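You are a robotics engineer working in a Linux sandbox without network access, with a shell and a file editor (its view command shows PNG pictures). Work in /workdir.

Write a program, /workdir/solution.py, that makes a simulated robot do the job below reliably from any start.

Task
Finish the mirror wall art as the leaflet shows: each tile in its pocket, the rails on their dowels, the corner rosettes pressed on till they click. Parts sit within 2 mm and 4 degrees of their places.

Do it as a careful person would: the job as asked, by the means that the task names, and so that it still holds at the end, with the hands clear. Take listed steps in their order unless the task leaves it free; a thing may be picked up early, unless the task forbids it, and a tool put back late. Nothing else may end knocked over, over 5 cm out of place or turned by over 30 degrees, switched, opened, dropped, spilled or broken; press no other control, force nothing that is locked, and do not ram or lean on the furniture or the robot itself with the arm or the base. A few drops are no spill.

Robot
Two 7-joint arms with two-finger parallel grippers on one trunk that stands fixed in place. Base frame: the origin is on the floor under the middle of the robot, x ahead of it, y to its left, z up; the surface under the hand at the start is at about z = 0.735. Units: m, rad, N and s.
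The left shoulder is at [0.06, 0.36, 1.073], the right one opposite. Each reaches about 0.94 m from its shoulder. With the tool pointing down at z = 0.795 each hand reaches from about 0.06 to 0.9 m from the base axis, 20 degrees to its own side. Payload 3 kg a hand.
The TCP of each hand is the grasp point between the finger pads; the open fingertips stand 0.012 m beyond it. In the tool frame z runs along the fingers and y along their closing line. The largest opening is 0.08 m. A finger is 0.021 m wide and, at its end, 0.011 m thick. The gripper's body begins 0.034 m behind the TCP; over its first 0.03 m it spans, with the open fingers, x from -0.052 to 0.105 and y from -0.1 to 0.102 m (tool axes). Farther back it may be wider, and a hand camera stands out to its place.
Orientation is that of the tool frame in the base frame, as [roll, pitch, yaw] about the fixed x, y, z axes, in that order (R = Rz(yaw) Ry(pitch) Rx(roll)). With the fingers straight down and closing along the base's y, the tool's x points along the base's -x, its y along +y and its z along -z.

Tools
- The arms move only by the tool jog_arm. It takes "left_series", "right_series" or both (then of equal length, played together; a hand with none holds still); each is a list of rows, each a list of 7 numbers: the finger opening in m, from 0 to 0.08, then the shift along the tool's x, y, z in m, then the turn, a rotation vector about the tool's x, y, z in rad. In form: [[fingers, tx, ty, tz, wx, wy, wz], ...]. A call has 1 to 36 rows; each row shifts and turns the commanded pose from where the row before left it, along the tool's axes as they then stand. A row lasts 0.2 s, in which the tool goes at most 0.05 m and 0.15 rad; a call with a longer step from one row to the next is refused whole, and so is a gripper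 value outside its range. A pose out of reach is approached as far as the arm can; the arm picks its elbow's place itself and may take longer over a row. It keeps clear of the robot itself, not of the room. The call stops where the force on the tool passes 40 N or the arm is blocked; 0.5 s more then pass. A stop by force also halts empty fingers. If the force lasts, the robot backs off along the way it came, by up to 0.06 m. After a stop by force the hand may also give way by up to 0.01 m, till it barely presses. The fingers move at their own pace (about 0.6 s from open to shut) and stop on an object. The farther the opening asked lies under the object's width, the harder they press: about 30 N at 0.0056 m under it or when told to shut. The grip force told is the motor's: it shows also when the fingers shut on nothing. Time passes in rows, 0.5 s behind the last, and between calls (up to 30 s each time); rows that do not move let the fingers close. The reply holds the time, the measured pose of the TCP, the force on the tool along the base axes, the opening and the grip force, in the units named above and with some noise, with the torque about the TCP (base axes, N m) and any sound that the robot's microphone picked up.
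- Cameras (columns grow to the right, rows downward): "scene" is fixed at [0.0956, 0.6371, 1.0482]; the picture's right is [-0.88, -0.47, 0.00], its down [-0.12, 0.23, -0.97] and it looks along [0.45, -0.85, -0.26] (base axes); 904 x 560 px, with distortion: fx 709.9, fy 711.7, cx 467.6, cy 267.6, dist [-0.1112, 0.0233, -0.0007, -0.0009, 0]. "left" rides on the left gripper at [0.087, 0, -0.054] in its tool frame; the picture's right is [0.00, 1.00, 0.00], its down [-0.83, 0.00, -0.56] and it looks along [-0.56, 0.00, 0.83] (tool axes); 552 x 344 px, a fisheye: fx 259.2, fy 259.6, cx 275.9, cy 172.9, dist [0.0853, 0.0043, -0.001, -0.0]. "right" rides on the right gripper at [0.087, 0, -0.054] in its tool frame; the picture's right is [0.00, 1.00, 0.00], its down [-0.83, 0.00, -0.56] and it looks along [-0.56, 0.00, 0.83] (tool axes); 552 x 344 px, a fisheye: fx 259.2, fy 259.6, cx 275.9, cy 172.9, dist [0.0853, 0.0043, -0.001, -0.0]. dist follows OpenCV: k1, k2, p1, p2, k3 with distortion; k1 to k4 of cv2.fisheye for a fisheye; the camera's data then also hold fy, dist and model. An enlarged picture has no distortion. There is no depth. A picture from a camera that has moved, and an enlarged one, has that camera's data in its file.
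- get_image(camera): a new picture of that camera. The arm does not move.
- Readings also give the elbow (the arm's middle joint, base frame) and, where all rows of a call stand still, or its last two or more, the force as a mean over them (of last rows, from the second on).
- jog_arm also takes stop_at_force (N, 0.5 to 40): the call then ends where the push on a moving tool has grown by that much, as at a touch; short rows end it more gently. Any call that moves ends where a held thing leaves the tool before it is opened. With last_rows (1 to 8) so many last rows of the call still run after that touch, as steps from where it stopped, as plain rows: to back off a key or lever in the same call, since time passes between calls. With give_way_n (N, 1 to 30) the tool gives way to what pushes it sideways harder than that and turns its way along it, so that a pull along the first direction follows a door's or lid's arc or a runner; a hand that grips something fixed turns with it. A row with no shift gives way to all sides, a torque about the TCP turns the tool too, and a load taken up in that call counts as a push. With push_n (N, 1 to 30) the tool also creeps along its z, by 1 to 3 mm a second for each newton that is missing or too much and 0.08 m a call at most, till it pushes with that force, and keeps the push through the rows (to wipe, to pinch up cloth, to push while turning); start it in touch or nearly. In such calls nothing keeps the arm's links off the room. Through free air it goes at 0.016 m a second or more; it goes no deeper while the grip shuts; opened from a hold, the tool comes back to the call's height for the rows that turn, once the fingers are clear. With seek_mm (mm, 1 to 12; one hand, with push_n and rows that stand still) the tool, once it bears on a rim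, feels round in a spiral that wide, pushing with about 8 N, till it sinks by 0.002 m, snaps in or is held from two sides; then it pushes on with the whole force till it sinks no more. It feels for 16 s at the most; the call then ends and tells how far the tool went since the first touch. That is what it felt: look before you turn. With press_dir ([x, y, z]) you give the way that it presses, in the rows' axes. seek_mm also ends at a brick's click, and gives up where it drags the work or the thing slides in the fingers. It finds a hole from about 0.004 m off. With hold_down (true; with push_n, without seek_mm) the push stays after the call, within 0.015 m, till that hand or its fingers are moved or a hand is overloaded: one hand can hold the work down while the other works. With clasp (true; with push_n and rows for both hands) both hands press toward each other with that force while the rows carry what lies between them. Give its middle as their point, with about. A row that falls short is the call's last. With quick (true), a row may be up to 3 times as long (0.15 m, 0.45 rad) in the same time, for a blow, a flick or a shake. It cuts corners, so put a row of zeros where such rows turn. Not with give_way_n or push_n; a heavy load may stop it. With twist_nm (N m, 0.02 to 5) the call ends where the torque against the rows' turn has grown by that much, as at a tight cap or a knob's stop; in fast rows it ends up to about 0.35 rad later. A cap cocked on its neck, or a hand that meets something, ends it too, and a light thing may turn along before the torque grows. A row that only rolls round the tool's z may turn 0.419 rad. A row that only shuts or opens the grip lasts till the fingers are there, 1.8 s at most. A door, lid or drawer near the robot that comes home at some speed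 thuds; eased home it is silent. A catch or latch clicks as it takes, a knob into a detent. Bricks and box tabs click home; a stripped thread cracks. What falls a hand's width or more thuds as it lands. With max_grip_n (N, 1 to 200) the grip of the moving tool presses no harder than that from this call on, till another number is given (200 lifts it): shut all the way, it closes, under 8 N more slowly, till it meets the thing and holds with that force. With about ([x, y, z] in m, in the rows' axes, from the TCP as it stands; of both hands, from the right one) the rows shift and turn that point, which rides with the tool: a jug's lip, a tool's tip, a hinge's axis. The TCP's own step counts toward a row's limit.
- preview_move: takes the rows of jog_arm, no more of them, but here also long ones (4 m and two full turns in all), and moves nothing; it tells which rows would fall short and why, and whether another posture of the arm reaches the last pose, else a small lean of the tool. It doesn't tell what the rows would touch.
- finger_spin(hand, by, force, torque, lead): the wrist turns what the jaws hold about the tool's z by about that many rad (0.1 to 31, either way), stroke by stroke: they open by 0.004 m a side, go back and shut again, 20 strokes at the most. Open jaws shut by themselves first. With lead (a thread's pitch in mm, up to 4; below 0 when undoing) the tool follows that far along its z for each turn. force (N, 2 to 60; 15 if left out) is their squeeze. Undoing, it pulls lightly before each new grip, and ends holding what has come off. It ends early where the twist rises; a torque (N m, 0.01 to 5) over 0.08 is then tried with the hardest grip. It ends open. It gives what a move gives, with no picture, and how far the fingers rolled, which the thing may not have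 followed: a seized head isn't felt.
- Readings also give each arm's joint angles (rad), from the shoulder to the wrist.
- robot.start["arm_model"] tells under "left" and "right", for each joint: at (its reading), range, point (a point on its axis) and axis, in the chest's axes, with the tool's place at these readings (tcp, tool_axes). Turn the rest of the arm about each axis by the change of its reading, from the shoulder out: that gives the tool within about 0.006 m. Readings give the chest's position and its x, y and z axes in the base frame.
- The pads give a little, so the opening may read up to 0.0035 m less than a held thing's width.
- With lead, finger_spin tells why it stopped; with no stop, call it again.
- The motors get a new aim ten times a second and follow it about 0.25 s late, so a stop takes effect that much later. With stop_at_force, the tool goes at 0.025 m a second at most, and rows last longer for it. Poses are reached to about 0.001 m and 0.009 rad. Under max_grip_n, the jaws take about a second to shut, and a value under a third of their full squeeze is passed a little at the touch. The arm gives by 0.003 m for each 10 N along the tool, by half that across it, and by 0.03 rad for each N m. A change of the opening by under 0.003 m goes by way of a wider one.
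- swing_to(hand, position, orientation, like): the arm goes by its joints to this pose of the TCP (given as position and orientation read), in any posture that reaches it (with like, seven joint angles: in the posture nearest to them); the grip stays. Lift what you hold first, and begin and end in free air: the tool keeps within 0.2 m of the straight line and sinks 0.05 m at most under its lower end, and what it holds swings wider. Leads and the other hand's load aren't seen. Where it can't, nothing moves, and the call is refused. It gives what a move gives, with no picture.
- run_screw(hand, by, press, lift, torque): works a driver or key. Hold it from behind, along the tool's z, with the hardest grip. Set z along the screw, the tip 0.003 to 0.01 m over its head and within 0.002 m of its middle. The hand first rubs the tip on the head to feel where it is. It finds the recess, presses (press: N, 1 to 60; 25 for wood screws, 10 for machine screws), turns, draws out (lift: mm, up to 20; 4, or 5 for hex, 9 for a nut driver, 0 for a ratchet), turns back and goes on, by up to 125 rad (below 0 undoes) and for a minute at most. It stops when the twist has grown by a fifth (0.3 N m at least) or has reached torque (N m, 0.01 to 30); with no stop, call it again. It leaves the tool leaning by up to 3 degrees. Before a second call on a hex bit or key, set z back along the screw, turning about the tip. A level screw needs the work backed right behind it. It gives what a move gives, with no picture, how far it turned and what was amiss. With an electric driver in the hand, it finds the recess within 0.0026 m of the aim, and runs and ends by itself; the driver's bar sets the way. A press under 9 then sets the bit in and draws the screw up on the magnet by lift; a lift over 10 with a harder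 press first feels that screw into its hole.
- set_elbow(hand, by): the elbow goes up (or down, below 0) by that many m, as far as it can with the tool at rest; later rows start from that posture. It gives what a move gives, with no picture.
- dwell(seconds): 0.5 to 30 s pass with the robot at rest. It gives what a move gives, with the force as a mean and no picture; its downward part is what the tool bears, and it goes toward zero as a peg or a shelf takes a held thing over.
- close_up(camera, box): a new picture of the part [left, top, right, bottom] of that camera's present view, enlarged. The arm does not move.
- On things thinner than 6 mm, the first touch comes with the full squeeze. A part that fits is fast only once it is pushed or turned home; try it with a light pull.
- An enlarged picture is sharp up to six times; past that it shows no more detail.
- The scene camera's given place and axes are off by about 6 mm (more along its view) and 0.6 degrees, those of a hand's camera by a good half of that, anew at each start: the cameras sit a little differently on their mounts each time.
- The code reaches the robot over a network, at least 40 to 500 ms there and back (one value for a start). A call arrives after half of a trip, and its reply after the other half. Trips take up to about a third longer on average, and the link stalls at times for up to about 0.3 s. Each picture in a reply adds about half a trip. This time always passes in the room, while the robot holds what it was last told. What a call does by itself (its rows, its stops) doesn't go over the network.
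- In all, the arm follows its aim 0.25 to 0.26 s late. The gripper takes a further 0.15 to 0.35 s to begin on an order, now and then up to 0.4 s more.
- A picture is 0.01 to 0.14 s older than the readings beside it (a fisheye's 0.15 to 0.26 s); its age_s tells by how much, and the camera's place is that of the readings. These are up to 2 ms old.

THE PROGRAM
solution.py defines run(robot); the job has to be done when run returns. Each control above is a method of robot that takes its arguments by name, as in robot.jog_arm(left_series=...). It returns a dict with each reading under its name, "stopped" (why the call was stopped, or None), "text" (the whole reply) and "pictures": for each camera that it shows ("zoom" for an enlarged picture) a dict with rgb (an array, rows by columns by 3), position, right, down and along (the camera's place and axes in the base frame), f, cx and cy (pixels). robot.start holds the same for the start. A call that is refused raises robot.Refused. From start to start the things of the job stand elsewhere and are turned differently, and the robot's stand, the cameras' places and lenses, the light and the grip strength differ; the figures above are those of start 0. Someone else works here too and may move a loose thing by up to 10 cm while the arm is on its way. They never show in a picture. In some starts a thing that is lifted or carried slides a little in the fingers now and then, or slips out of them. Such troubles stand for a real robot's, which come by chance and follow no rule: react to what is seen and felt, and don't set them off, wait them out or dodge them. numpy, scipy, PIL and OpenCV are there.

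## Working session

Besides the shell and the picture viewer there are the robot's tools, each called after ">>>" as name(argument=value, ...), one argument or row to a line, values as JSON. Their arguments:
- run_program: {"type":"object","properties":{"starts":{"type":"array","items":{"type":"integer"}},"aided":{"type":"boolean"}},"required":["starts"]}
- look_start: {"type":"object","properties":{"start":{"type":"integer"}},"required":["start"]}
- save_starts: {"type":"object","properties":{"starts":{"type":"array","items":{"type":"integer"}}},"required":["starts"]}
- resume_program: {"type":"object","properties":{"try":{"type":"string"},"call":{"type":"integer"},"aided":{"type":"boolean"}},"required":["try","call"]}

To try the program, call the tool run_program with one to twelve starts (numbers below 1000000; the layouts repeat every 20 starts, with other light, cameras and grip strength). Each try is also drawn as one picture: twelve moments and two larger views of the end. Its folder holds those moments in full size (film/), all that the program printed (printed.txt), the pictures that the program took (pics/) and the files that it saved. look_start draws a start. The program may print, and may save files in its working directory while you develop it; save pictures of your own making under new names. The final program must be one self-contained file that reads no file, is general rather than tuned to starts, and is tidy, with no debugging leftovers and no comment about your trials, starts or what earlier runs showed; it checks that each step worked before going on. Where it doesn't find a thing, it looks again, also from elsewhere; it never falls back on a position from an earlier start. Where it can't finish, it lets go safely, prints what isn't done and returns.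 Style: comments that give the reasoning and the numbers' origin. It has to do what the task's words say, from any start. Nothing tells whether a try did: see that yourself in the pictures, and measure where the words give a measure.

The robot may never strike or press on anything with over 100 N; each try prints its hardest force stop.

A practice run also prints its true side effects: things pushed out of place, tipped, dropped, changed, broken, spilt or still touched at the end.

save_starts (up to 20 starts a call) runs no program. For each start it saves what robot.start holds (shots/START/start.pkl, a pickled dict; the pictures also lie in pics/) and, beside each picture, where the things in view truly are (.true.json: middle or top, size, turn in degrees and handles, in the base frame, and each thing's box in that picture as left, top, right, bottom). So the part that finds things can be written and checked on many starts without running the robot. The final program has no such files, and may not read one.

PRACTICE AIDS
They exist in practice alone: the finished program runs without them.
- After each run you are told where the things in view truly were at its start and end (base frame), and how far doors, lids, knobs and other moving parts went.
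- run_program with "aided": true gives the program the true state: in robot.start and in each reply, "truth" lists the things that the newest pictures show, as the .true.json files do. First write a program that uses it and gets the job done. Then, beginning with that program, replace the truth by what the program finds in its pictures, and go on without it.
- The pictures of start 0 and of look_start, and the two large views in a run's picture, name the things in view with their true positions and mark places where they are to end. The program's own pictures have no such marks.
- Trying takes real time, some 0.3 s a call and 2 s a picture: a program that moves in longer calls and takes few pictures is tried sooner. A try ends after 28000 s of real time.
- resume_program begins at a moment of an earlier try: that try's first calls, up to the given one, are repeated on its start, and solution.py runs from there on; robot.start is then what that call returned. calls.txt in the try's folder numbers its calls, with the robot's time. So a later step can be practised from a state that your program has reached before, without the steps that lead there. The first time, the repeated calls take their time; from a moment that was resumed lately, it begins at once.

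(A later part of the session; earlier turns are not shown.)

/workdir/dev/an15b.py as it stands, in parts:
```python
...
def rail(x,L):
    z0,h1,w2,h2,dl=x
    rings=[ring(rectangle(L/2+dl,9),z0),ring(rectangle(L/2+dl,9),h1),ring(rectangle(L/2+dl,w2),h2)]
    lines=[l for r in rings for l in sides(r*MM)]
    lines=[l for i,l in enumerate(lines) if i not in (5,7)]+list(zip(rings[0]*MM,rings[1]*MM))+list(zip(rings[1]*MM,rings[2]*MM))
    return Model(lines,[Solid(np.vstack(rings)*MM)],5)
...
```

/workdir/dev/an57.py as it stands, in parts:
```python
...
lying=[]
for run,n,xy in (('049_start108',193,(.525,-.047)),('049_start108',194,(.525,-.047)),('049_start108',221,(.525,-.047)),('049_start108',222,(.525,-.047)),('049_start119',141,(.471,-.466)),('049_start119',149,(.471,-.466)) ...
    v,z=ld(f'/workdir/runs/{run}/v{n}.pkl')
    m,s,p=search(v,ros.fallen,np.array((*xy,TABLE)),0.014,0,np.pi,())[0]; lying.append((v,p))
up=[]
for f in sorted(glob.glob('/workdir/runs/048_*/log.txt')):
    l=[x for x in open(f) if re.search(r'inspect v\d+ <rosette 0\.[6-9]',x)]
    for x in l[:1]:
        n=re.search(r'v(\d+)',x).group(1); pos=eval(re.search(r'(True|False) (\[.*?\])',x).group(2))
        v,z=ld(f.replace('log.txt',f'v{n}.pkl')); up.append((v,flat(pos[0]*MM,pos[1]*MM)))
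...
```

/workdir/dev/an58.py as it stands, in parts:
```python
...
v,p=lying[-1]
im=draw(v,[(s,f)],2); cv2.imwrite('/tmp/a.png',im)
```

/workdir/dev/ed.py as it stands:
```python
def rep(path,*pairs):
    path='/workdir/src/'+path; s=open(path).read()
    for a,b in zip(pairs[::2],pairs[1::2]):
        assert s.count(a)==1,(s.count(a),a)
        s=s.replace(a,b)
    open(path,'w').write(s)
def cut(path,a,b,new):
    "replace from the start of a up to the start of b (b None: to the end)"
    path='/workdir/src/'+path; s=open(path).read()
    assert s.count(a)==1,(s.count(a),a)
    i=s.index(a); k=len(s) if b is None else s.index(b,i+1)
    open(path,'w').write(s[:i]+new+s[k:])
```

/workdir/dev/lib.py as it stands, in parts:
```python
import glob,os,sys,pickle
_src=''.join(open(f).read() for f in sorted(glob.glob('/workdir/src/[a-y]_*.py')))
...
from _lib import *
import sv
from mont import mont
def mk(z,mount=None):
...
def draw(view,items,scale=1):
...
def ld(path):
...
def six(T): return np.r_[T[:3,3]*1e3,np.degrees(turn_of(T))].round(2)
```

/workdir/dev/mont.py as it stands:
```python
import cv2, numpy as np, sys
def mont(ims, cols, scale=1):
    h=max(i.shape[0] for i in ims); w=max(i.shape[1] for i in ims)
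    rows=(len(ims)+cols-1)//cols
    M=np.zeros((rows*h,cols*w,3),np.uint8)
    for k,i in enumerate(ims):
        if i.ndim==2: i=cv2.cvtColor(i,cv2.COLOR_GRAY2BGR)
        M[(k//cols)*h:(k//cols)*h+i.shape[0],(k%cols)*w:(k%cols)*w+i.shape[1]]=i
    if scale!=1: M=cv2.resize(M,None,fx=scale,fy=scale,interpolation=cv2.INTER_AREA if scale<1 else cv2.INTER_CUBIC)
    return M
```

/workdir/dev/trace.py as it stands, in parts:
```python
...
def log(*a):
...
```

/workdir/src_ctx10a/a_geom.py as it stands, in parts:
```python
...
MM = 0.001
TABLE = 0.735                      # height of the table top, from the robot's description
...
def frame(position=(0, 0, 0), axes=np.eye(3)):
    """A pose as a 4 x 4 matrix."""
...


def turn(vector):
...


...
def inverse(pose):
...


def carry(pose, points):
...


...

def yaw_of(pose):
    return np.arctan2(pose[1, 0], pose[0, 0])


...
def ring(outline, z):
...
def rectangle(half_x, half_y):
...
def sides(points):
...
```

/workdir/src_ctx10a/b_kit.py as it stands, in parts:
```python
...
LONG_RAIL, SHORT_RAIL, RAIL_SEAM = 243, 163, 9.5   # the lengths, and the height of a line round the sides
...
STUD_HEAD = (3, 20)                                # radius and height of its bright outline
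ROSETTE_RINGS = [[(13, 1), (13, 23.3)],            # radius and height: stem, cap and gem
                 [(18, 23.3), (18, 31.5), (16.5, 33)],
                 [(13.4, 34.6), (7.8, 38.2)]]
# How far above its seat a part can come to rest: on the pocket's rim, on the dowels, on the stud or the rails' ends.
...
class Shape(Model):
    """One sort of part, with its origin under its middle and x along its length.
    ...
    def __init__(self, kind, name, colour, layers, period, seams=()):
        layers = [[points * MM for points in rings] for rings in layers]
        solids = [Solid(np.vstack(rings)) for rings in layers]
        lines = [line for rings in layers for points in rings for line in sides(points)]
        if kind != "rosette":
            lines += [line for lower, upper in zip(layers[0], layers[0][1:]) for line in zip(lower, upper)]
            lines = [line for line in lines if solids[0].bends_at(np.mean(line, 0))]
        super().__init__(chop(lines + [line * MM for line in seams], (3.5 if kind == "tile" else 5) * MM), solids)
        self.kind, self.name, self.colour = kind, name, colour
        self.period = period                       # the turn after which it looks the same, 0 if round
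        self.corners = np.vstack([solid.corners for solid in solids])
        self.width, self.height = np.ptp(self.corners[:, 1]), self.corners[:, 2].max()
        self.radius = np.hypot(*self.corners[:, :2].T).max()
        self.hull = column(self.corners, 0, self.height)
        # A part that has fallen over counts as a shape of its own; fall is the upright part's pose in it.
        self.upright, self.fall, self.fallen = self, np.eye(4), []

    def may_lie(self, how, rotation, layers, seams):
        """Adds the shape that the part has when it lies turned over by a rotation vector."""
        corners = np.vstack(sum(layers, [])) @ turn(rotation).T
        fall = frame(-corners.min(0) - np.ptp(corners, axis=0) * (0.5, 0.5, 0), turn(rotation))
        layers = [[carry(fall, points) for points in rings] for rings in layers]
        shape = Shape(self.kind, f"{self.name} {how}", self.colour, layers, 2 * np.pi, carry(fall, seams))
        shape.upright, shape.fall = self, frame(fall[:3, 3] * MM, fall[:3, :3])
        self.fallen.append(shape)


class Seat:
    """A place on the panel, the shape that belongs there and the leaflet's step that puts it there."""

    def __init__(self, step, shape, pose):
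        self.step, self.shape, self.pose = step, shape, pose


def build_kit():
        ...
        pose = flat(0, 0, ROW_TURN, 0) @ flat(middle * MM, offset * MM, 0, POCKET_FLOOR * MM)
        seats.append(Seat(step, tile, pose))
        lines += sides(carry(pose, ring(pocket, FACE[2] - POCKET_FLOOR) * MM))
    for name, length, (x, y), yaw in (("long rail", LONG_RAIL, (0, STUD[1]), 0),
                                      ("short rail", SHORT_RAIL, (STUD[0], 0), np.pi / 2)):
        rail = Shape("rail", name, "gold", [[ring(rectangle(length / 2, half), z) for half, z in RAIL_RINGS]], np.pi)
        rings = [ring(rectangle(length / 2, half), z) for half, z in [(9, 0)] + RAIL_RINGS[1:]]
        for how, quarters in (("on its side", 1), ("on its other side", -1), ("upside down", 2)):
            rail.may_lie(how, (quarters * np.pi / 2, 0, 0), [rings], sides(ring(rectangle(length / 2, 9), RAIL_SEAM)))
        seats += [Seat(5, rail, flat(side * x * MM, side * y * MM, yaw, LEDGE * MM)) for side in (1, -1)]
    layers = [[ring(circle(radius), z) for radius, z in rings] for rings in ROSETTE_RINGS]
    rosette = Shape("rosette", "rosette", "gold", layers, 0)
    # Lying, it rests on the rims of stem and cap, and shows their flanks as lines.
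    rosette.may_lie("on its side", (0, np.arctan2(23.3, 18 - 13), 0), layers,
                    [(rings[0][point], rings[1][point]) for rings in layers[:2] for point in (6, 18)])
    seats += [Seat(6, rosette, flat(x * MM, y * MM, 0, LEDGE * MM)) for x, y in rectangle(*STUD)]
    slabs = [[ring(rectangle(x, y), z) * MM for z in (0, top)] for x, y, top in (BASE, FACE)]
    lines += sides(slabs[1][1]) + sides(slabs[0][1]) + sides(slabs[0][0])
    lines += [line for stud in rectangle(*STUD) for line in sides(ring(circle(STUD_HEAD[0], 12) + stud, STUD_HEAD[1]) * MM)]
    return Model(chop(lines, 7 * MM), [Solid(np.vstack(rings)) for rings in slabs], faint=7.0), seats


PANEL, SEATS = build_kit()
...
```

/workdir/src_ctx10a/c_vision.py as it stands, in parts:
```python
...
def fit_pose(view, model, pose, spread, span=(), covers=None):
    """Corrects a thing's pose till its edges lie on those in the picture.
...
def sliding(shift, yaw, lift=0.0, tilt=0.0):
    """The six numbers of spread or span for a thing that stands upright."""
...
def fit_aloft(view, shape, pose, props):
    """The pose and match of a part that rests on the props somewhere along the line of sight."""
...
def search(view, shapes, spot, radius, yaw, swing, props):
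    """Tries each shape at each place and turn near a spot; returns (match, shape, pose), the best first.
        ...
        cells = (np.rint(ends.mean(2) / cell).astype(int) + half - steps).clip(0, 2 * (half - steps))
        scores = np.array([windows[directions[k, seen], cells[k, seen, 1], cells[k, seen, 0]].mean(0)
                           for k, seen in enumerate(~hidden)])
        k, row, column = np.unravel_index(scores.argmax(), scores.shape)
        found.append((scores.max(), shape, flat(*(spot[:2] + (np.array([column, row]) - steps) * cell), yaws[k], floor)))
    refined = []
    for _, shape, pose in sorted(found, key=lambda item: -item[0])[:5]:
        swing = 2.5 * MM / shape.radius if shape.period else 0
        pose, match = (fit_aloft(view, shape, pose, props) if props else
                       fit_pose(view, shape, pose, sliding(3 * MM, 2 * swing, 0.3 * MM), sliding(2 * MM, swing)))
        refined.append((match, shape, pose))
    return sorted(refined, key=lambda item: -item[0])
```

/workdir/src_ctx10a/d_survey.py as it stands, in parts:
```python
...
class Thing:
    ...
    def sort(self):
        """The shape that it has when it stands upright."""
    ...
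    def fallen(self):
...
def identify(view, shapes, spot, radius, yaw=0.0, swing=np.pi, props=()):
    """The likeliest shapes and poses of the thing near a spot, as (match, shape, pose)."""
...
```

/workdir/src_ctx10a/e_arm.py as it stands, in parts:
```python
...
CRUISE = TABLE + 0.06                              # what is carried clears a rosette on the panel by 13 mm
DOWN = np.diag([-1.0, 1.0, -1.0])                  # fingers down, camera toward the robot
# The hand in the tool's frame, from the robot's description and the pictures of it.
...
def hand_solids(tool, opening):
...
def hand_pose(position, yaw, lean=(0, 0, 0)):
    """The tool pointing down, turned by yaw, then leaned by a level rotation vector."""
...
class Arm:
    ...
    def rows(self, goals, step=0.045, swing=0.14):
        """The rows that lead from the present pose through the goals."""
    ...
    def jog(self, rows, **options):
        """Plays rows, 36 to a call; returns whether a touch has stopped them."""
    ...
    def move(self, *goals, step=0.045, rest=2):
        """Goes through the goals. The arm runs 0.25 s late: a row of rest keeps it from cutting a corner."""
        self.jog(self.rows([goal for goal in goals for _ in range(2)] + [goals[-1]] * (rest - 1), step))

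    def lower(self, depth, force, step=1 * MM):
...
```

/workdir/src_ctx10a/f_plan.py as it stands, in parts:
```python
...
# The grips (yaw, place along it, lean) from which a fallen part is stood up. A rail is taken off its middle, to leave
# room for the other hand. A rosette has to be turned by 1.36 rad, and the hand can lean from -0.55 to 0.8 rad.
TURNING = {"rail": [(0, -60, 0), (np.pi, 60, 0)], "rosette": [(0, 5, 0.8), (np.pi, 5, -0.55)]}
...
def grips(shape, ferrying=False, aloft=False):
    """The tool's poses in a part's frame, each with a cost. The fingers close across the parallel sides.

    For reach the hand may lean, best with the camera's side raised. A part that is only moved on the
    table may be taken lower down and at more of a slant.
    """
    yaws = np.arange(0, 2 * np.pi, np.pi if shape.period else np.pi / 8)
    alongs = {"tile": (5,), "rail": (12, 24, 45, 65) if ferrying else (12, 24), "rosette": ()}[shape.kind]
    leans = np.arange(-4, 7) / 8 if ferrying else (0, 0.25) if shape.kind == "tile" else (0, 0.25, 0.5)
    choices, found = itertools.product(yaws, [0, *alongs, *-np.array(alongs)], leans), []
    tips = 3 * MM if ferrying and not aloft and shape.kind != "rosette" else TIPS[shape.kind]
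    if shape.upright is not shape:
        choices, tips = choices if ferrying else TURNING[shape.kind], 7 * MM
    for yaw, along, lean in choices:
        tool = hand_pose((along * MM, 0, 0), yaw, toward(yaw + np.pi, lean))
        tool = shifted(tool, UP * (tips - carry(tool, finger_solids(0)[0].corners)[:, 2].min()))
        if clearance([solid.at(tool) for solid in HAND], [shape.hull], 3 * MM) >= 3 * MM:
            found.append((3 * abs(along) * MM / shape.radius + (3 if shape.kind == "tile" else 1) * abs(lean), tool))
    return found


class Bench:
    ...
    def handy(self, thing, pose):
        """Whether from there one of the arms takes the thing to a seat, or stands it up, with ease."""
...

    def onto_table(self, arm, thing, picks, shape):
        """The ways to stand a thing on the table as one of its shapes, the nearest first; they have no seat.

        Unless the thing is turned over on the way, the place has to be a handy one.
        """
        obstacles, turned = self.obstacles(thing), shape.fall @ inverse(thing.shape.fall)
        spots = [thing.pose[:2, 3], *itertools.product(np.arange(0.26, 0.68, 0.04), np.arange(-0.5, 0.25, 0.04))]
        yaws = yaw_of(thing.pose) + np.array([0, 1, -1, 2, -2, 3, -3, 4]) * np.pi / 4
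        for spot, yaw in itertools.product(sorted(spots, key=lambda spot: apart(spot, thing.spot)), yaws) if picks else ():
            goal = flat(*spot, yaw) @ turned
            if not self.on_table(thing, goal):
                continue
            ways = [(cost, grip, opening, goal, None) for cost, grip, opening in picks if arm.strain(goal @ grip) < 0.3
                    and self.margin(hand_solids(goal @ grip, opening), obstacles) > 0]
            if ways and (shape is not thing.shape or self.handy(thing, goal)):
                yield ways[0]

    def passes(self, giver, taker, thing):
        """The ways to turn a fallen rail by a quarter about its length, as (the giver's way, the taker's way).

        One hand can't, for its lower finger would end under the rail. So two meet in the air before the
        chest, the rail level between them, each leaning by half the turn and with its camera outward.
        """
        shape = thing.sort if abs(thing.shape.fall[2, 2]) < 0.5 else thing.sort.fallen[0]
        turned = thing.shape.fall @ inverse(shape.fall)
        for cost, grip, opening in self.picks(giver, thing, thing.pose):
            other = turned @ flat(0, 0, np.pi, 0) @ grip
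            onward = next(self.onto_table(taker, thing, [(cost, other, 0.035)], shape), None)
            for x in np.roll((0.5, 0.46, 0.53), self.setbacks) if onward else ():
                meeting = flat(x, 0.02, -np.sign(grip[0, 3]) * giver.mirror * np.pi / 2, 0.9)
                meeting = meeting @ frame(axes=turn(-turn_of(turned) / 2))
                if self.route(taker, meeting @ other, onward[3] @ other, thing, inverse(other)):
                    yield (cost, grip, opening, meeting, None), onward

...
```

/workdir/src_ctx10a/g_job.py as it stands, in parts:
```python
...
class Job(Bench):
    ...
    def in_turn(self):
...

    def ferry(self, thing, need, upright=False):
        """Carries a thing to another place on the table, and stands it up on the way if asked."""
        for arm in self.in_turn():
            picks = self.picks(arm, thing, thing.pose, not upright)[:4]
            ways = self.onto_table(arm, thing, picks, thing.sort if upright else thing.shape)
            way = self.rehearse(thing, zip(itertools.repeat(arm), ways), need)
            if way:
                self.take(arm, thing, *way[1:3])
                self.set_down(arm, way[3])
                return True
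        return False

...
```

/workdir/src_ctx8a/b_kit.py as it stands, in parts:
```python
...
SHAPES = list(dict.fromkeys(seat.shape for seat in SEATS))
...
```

```bash
cd /workdir/dev; cat > _e.py <<'E'
from ed import *
rep('a_geom.py','''def yaw_of(pose):''','''def laid(corners, rotation):
    """The pose that turns a body by a rotation vector and lays it on the ground, round the origin."""
    corners = corners @ turn(rotation).T
    return frame(-corners.min(0) - np.ptp(corners, axis=0) * (0.5, 0.5, 0), turn(rotation))


def yaw_of(pose):''')
rep('b_kit.py','''[[(13, 1), (13, 23.3)],            # radius and height: stem, cap and gem
                 [(18, 23.3), (18, 31.5), (16.5, 33)],
                 [(13.4, 34.6), (7.8, 38.2)]]''','''[[(13.5, 1.7), (13.5, 23.2)],      # radius and height: stem, cap and gem
                 [(18, 23.2), (18, 31.2), (16.5, 32.7)],
                 [(13.2, 34.1), (7.8, 38.2)]]''',
'''        # A part that has fallen over counts as a shape of its own; fall is the upright part's pose in it.
        self.upright, self.fall, self.fallen = self, np.eye(4), []
''','''        # A part that has fallen over counts as a shape of its own. fall is the upright part's pose in it,
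        # and righting its own pose after the next turn toward standing.
        self.upright, self.fallen, self.fall, self.righting = self, [], np.eye(4), np.eye(4)
''',
'''    # Lying, it rests on the rims of stem and cap, and shows their flanks as lines.
    rosette.may_lie("on its side", (0, np.arctan2(23.3, 18 - 13), 0), layers,
                    [(rings[0][point], rings[1][point]) for rings in layers[:2] for point in (6, 18)])
''','''    # Lying, it rests on the rims of stem and cap, and shows their flanks as lines. Off its gem, it is tipped till it falls.
    rosette.may_lie("on its side", (0, 1.35, 0), 1, 2 * np.pi, layers,
                    [(rings[0][point], rings[1][point]) for rings in layers[:2] for point in (6, 18)])
    rosette.may_lie("upside down", (0, np.pi, 0), 0.41, 0, layers, np.zeros((0, 2, 3)))
''',
'''            rail.may_lie(how, (quarters * np.pi / 2, 0, 0), [rings], sides(ring(rectangle(length / 2, 9), RAIL_SEAM)))
''','''            rail.may_lie(how, (quarters * np.pi / 2, 0, 0), 1 / abs(quarters), 2 * np.pi, [rings],
                         sides(ring(rectangle(length / 2, 9), RAIL_SEAM)))
''')
cut('b_kit.py','    def may_lie(','class Seat:','''    def may_lie(self, how, rotation, share, period, layers, seams):
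        """Adds the shape that the part has when it is turned over by a rotation vector. One turn undoes a share of that."""
        fall = laid(np.vstack(sum(layers, [])), rotation)
        layers = [[carry(fall, points) for points in rings] for rings in layers]
        shape = Shape(self.kind, f"{self.name} {how}", self.colour, layers, period, carry(fall, seams))
        shape.upright, shape.fall = self, frame(fall[:3, 3] * MM, fall[:3, :3])
        shape.righting = laid(shape.corners, -share * np.array(rotation))
        self.fallen.append(shape)


''')
rep('c_vision.py','''        pose, match = (fit_aloft(view, shape, pose, props) if props else
                       fit_pose(view, shape, pose, sliding(3 * MM, 2 * swing, 0.3 * MM), sliding(2 * MM, swing)))
''','''        tilt = 0.03 * (shape.period > shape.upright.period == 0)      # a round part on its side rests at various slants
        pose, match = (fit_aloft(view, shape, pose, props) if props else
                       fit_pose(view, shape, pose, sliding(3 * MM, 2 * swing, 0.3 * MM, tilt), sliding(2 * MM, swing)))
''')
rep('f_plan.py','''hand_pose((along * MM, 0, 0), yaw,''','''hand_pose((along * MM * bool(shape.period), 0, 0), yaw,''',
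'''A rosette has to be turned by 1.36 rad''','''A rosette has to be turned by 1.35 rad''',
'''    def onto_table(self, arm, thing, picks, shape):
        """The ways to stand a thing on the table as one of its shapes, the nearest first; they have no seat.

        Unless the thing is turned over on the way, the place has to be a handy one.
        """
        obstacles, turned = self.obstacles(thing), shape.fall @ inverse(thing.shape.fall)
''','''    def onto_table(self, arm, thing, picks, righting):
        """The ways to put a thing on the table, the nearest first; they have no seat.

        Unless the thing is righted on the way, the place has to be a handy one.
        """
        obstacles, turned = self.obstacles(thing), thing.shape.righting if righting else np.eye(4)
''','''(shape is not thing.shape or self.handy(thing, goal))''','''(righting or self.handy(thing, goal))''',
'''        shape = thing.sort if abs(thing.shape.fall[2, 2]) < 0.5 else thing.sort.fallen[0]
        turned = thing.shape.fall @ inverse(shape.fall)
''','''        turned = inverse(thing.shape.righting)
''','''[(cost, other, 0.035)], shape), None)''','''[(cost, other, 0.035)], True), None)''')
rep('g_job.py','''    def ferry(self, thing, need, upright=False):
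        """Carries a thing to another place on the table, and stands it up on the way if asked."""
        for arm in self.in_turn():
            picks = self.picks(arm, thing, thing.pose, not upright)[:4]
            ways = self.onto_table(arm, thing, picks, thing.sort if upright else thing.shape)
''','''    def ferry(self, thing, need, righting=False):
        """Carries a thing to another place on the table, and rights it on the way if asked."""
        for arm in self.in_turn():
            ways = self.onto_table(arm, thing, self.picks(arm, thing, thing.pose, not righting)[:4], righting)
''')
rep('e_arm.py','''        self.jog(self.rows([goal for goal in goals for _ in range(2)] + [goals[-1]] * (rest - 1), step))
''','''        pace = (min(step, CARRYING[0]), CARRYING[1]) if self.load else (step,)
        self.jog(self.rows([goal for goal in goals for _ in range(2)] + [goals[-1]] * (rest - 1), *pace))
''','''DOWN = np.diag''','''CARRYING = (0.02, 0.1)                             # shift and turn per row with a part, which is not to be flung if it slips
DOWN = np.diag''')
E
python3 _e.py; cat > an56.py <<'E'
from lib import *
ros=SEATS[-1].shape
for s in SHAPES[-3:]:
    for f in s.fallen: print(f.name,six(f.righting),six(inverse(f.fall)),len(grips(f)),len(grips(f,True)))
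for run,n,xy in (('049_start108',193,(.525,-.047)),('049_start108',194,(.525,-.047)),('049_start119',141,(.471,-.466)),('045_start3',93,(.632,-.518)),('049_start110',320,(.539,-.087)),('049_start110',321,(.539,-.087)),('049_start110',344,(.539,-.087)),('049_start110',345,(.539,-.087))):
    v,z=ld(f'/workdir/runs/{run}/v{n}.pkl')
    g=identify(v,[ros]+ros.fallen,np.array((*xy,TABLE)),0.014)
    print(run,n,[(round(float(m),2),s.name,six(p)[[0,1,2,3,4]].round(0).tolist()) for m,s,p in g])
cv2.imwrite('/tmp/a.png',draw(v,[(s,p) for m,s,p in g if 'upside' in s.name],2))
import re,glob
for f in sorted(glob.glob('/workdir/runs/048_*/log.txt')):
    l=[x for x in open(f) if re.search(r'inspect v\d+ <rosette 0\.[6-9]',x)]
    for x in l[:1]:
        n=re.search(r'v(\d+)',x).group(1); pos=eval(re.search(r'(True|False) (\[.*?\])',x).group(2))
        v,z=ld(f.replace('log.txt',f'v{n}.pkl')); g=identify(v,[ros]+ros.fallen,np.array((pos[0]*MM,pos[1]*MM,TABLE)),0.014); print([(round(float(m),2),s.name) for m,s,p in g], (g[0][2][:2,3]*1e3-pos[:2]).round(1))
E
python3 an56.py; grep -n aloft ../runs/049_start116/log.txt ../runs/049_start110/log.txt| cut -c1-220
```

```text
long rail on its side [  0.  -9.  11. -90.   0.   0.] [  0.  -9.  11. -90.   0.   0.] 2 168
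long rail on its other side [ 0.  9. 11. 90. -0. -0.] [ 0.  9. 11. 90. -0. -0.] 2 168
long rail upside down [  0. -11.   9. -90.   0.   0.] [   0.   -0.   22. -180.   -0.   -0.] 2 150
short rail on its side [  0.  -9.  11. -90.   0.   0.] [  0.  -9.  11. -90.   0.   0.] 2 178
short rail on its other side [ 0.  9. 11. 90. -0. -0.] [ 0.  9. 11. 90. -0. -0.] 2 178
short rail upside down [  0. -11.   9. -90.   0.   0.] [   0.   -0.   22. -180.   -0.   -0.] 2 164
rosette on its side [ 16.62   0.    13.88   0.   -77.35   0.  ] [ 16.62   0.    15.58   0.   -77.35   0.  ] 2 22
rosette upside down [ 18.32   0.    15.33   0.   -73.8    0.  ] [   0.     0.    38.2   -0.  -180.    -0. ] 2 176
049_start108 193 [(0.75, 'rosette on its side', [520.0, -53.0, 735.0, -1.0, -1.0]), (0.29, 'rosette', [517.0, -55.0, 735.0, 0.0, 0.0]), (0.17, 'rosette upside down', [522.0, -54.0, 735.0, -0.0, -0.0])]
049_start108 194 [(0.73, 'rosette on its side', [520.0, -53.0, 735.0, -2.0, -0.0]), (0.26, 'rosette', [518.0, -61.0, 735.0, 0.0, -0.0]), (0.17, 'rosette upside down', [521.0, -53.0, 735.0, 0.0, -0.0])]
049_start119 141 [(0.79, 'rosette on its side', [472.0, -466.0, 735.0, -0.0, -1.0]), (0.23, 'rosette', [467.0, -463.0, 735.0, 0.0, -0.0]), (0.06, 'rosette upside down', [466.0, -467.0, 735.0, -0.0, 0.0])]
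045_start3 93 [(0.71, 'rosette on its side', [632.0, -517.0, 735.0, 2.0, 2.0]), (0.21, 'rosette', [633.0, -513.0, 735.0, -0.0, -0.0]), (0.03, 'rosette upside down', [631.0, -522.0, 735.0, 0.0, 0.0])]
049_start110 320 [(0.64, 'rosette upside down', [540.0, -83.0, 735.0, -0.0, -0.0]), (0.35, 'rosette', [536.0, -86.0, 735.0, 0.0, -0.0]), (0.25, 'rosette on its side', [540.0, -85.0, 735.0, 1.0, 1.0])]
049_start110 321 [(0.67, 'rosette upside down', [540.0, -84.0, 735.0, -0.0, -0.0]), (0.28, 'rosette', [536.0, -93.0, 735.0, 0.0, -0.0]), (0.2, 'rosette on its side', [542.0, -81.0, 735.0, 1.0, 0.0])]
049_start110 344 [(0.71, 'rosette upside down', [540.0, -83.0, 735.0, -0.0, 0.0]), (0.35, 'rosette', [536.0, -86.0, 735.0, -0.0, 0.0]), (0.26, 'rosette on its side', [541.0, -83.0, 735.0, 1.0, 0.0])]
049_start110 345 [(0.67, 'rosette upside down', [540.0, -84.0, 735.0, -0.0, -0.0]), (0.28, 'rosette', [535.0, -93.0, 735.0, -0.0, 0.0]), (0.18, 'rosette on its side', [544.0, -81.0, 735.0, 1.0, 0.0])]
[(0.86, 'rosette'), (0.33, 'rosette on its side'), (0.17, 'rosette upside down')] [ 0. -0.]
[(0.86, 'rosette'), (0.33, 'rosette on its side'), (0.22, 'rosette upside down')] [-0. -0.]
[(0.84, 'rosette'), (0.39, 'rosette on its side'), (0.17, 'rosette upside down')] [0.1 0. ]
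[(0.83, 'rosette'), (0.34, 'rosette on its side'), (0.23, 'rosette upside down')] [-0.  0.]
[(0.82, 'rosette'), (0.33, 'rosette on its side'), (0.24, 'rosette upside down')] [-0.  -0.1]
[(0.83, 'rosette'), (0.34, 'rosette on its side'), (0.21, 'rosette upside down')] [ 0. -0.]
[(0.89, 'rosette'), (0.27, 'rosette on its side'), (0.21, 'rosette upside down')] [-0.1 -0. ]
[(0.87, 'rosette'), (0.28, 'rosette on its side'), (0.17, 'rosette upside down')] [0. 0.]
[(0.81, 'rosette'), (0.27, 'rosette on its side'), (0.18, 'rosette upside down')] [ 0.  -0.1]
[(0.75, 'rosette'), (0.28, 'rosette on its side'), (0.15, 'rosette upside down')] [-0.1 -0. ]
[(0.87, 'rosette'), (0.38, 'rosette on its side'), (0.26, 'rosette upside down')] [ 0. -0.]
[(0.81, 'rosette'), (0.28, 'rosette on its side'), (0.25, 'rosette upside down')] [-0. -0.]
../runs/049_start116/log.txt:238:724s c382   aloft v84 [[0.6, 'long rail upside down', [489.0, -459.5, 748.4, 15.0, -13.8, -148.3]], [0.6, 'long rail', [492.5, -448.6, 749.3, 8.4, 9.8, -147.8]]]
../runs/049_start116/log.txt:239:743s c385   aloft v85 [[0.77, 'long rail upside down', [487.9, -457.5, 749.8, 8.6, 0.7, -149.3]], [0.66, 'long rail', [495.4, -453.3, 748.2, 11.9, 0.3, -149.2]]]
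../runs/049_start116/log.txt:253:830s c431   aloft v99 [[0.79, 'long rail', [390.8, -283.9, 756.2, 0.4, 2.5, -91.1]]]
../runs/049_start116/log.txt:254:852s c434   aloft v100 [[0.74, 'long rail', [392.4, -297.1, 756.3, 1.0, 0.1, -91.6]], [0.65, 'long rail on its side', [394.4, -287.7, 757.3, 0.8, 0.3, -91.6]]]
../runs/049_start116/log.txt:287:954s c490   aloft v117 [[0.74, 'long rail', [397.5, -289.3, 756.8, -0.4, 0.1, -92.7]], [0.62, 'long rail on its side', [491.4, -448.9, 748.5, 1.2, -7.7, 27.2]]]
../runs/049_start116/log.txt:288:972s c493   aloft v118 [[0.77, 'long rail', [391.0, -287.8, 755.5, 0.5, -0.6, -91.5]], [0.69, 'long rail on its side', [392.0, -288.9, 757.1, -0.0, 1.3, -91.3]]]
../runs/049_start116/log.txt:301:1057s c535   aloft v131 [[0.66, 'long rail on its other side', [396.2, -295.8, 756.0, 0.8, -0.1, 87.9]], [0.63, 'long rail on its side', [397.0, -295.9, 756.4, -0.6, -1.0, 87.5]]]
../runs/049_start116/log.txt:303:1089s c540   aloft v132 [[0.76, 'long rail', [391.5, -295.6, 756.1, -0.1, -0.4, 88.5]], [0.68, 'long rail on its side', [393.3, -301.3, 756.9, -0.9, 0.7, 88.5]]]
../runs/049_start110/log.txt:131:447s c248   aloft v66 [[0.54, 'silver tile 57 x 20', [492.7, -189.1, 756.7, -1.0, 1.1, -90.0]]]
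../runs/049_start110/log.txt:132:451s c251   aloft v67 [[0.55, 'silver tile 57 x 20', [494.1, -198.9, 757.2, 0.2, -0.3, -88.4]]]
../runs/049_start110/log.txt:222:828s c457   aloft v135 [[0.82, 'silver tile 57 x 20', [591.3, -174.2, 755.6, -3.1, 1.3, -80.0]]]
../runs/049_start110/log.txt:223:833s c460   aloft v136 [[0.85, 'silver tile 57 x 20', [590.8, -174.0, 756.1, 0.6, 0.5, -78.6]]]
../runs/049_start110/log.txt:374:1210s c677   aloft v177 [[0.68, 'long rail on its side', [487.2, -287.1, 756.5, 3.8, -3.1, -88.6]], [0.62, 'long rail upside down', [485.8, -285.8, 756.4, -1.8, -2.0, 90.7]]]
../runs/049_start110/log.txt:375:1227s c680   aloft v178 [[0.66, 'long rail', [486.1, -289.2, 756.6, -0.4, -0.3, -88.9]], [0.57, 'long rail on its side', [485.3, -285.8, 756.3, 1.4, -0.8, -88.8]]]
../runs/049_start110/log.txt:484:1415s c804   aloft v204 [[0.83, 'long rail', [616.2, -438.2, 745.1, -0.2, -1.7, -153.3]], [0.6, 'long rail on its side', [616.9, -432.3, 750.8, 2.7, -8.1, 29.9]]]
../runs/049_start110/log.txt:485:1430s c807   aloft v205 [[0.96, 'long rail', [618.5, -435.3, 744.8, 2.0, -0.8, -151.2]], [0.8, 'long rail upside down', [618.4, -435.0, 744.0, 3.8, 1.0, -151.0]]]
../runs/049_start110/log.txt:623:1796s c1027   aloft v255 [[0.53, 'rosette on its side', [521.3, -287.5, 765.4, -0.4, 1.8, 15.4]]]
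../runs/049_start110/log.txt:624:1800s c1030   aloft v256 []
../runs/049_start110/log.txt:690:1979s c1138   aloft v286 []
../runs/049_start110/log.txt:726:2098s c1214   aloft v312 []
../runs/049_start110/log.txt:756:2195s c1281   aloft v336 []
../runs/049_start110/log.txt:788:2307s c1354   aloft v362 []
```

View /tmp/a.png

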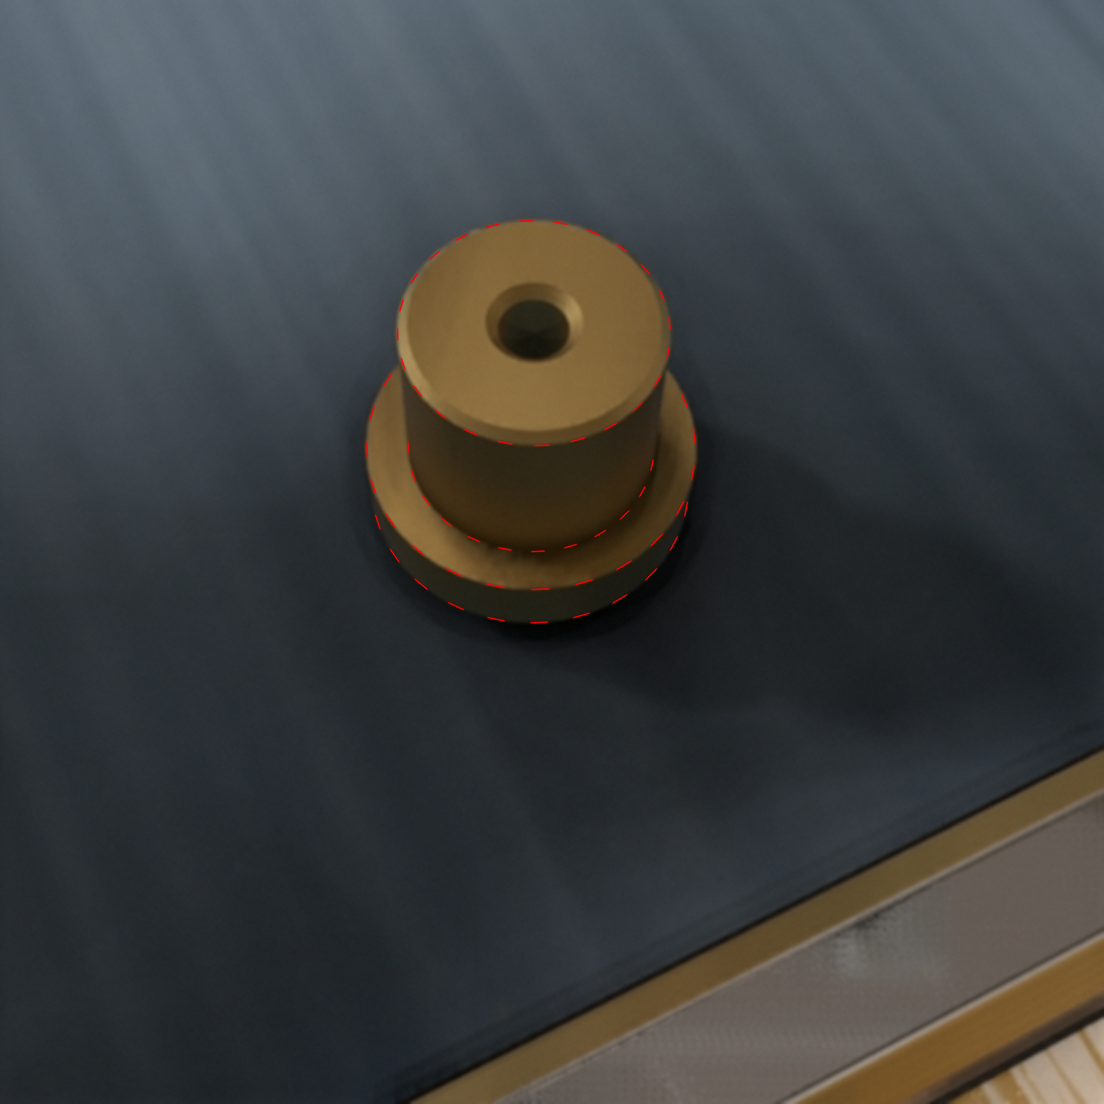

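```bash
cd /workdir/dev; cat > an59.py <<'E'
from lib import *
ros=SEATS[-1].shape
for f in ros.fallen:
    for c,g in grips(f):
        print(f.name,'tips at pick',min(s.box[0][2] for s in hand_solids(g,.04))*1e3,'at goal',min(s.box[0][2] for s in hand_solids(f.righting@g,.04))*1e3)
N={s.name:s for u in SHAPES for s in [u]+u.fallen}
def P(x): return frame(np.array(x[:3])*MM,turn(np.radians(x[3:])))
ims=[]
for run,n,name,p in (('116',85,'long rail upside down',[487.9, -457.5, 749.8, 8.6, 0.7, -149.3]),('116',118,'long rail',[391.0, -287.8, 755.5, 0.5, -0.6, -91.5]),('110',177,'long rail on its side', [487.2, -287.1, 756.5, 3.8, -3.1, -88.6]),('110',178,'long rail', [486.1, -289.2, 756.6, -0.4, -0.3, -88.9])):
    v,z=ld(f'/workdir/runs/049_start{run}/v{n}.pkl'); ims.append(cv2.resize(draw(v,[(N[name],P(p))],2),(800,700),interpolation=cv2.INTER_AREA))
cv2.imwrite('/tmp/a.png',np.vstack([np.hstack(ims[:2]),np.hstack(ims[2:])]))
E
python3 an59.py
```

```text
rosette on its side tips at pick 6.999999999999999 at goal 8.05459304457428
rosette on its side tips at pick 6.999999999999996 at goal 7.842230745206138
rosette upside down tips at pick 6.999999999999999 at goal 6.196719337791381
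rosette upside down tips at pick 6.999999999999996 at goal 5.728338134328496
```

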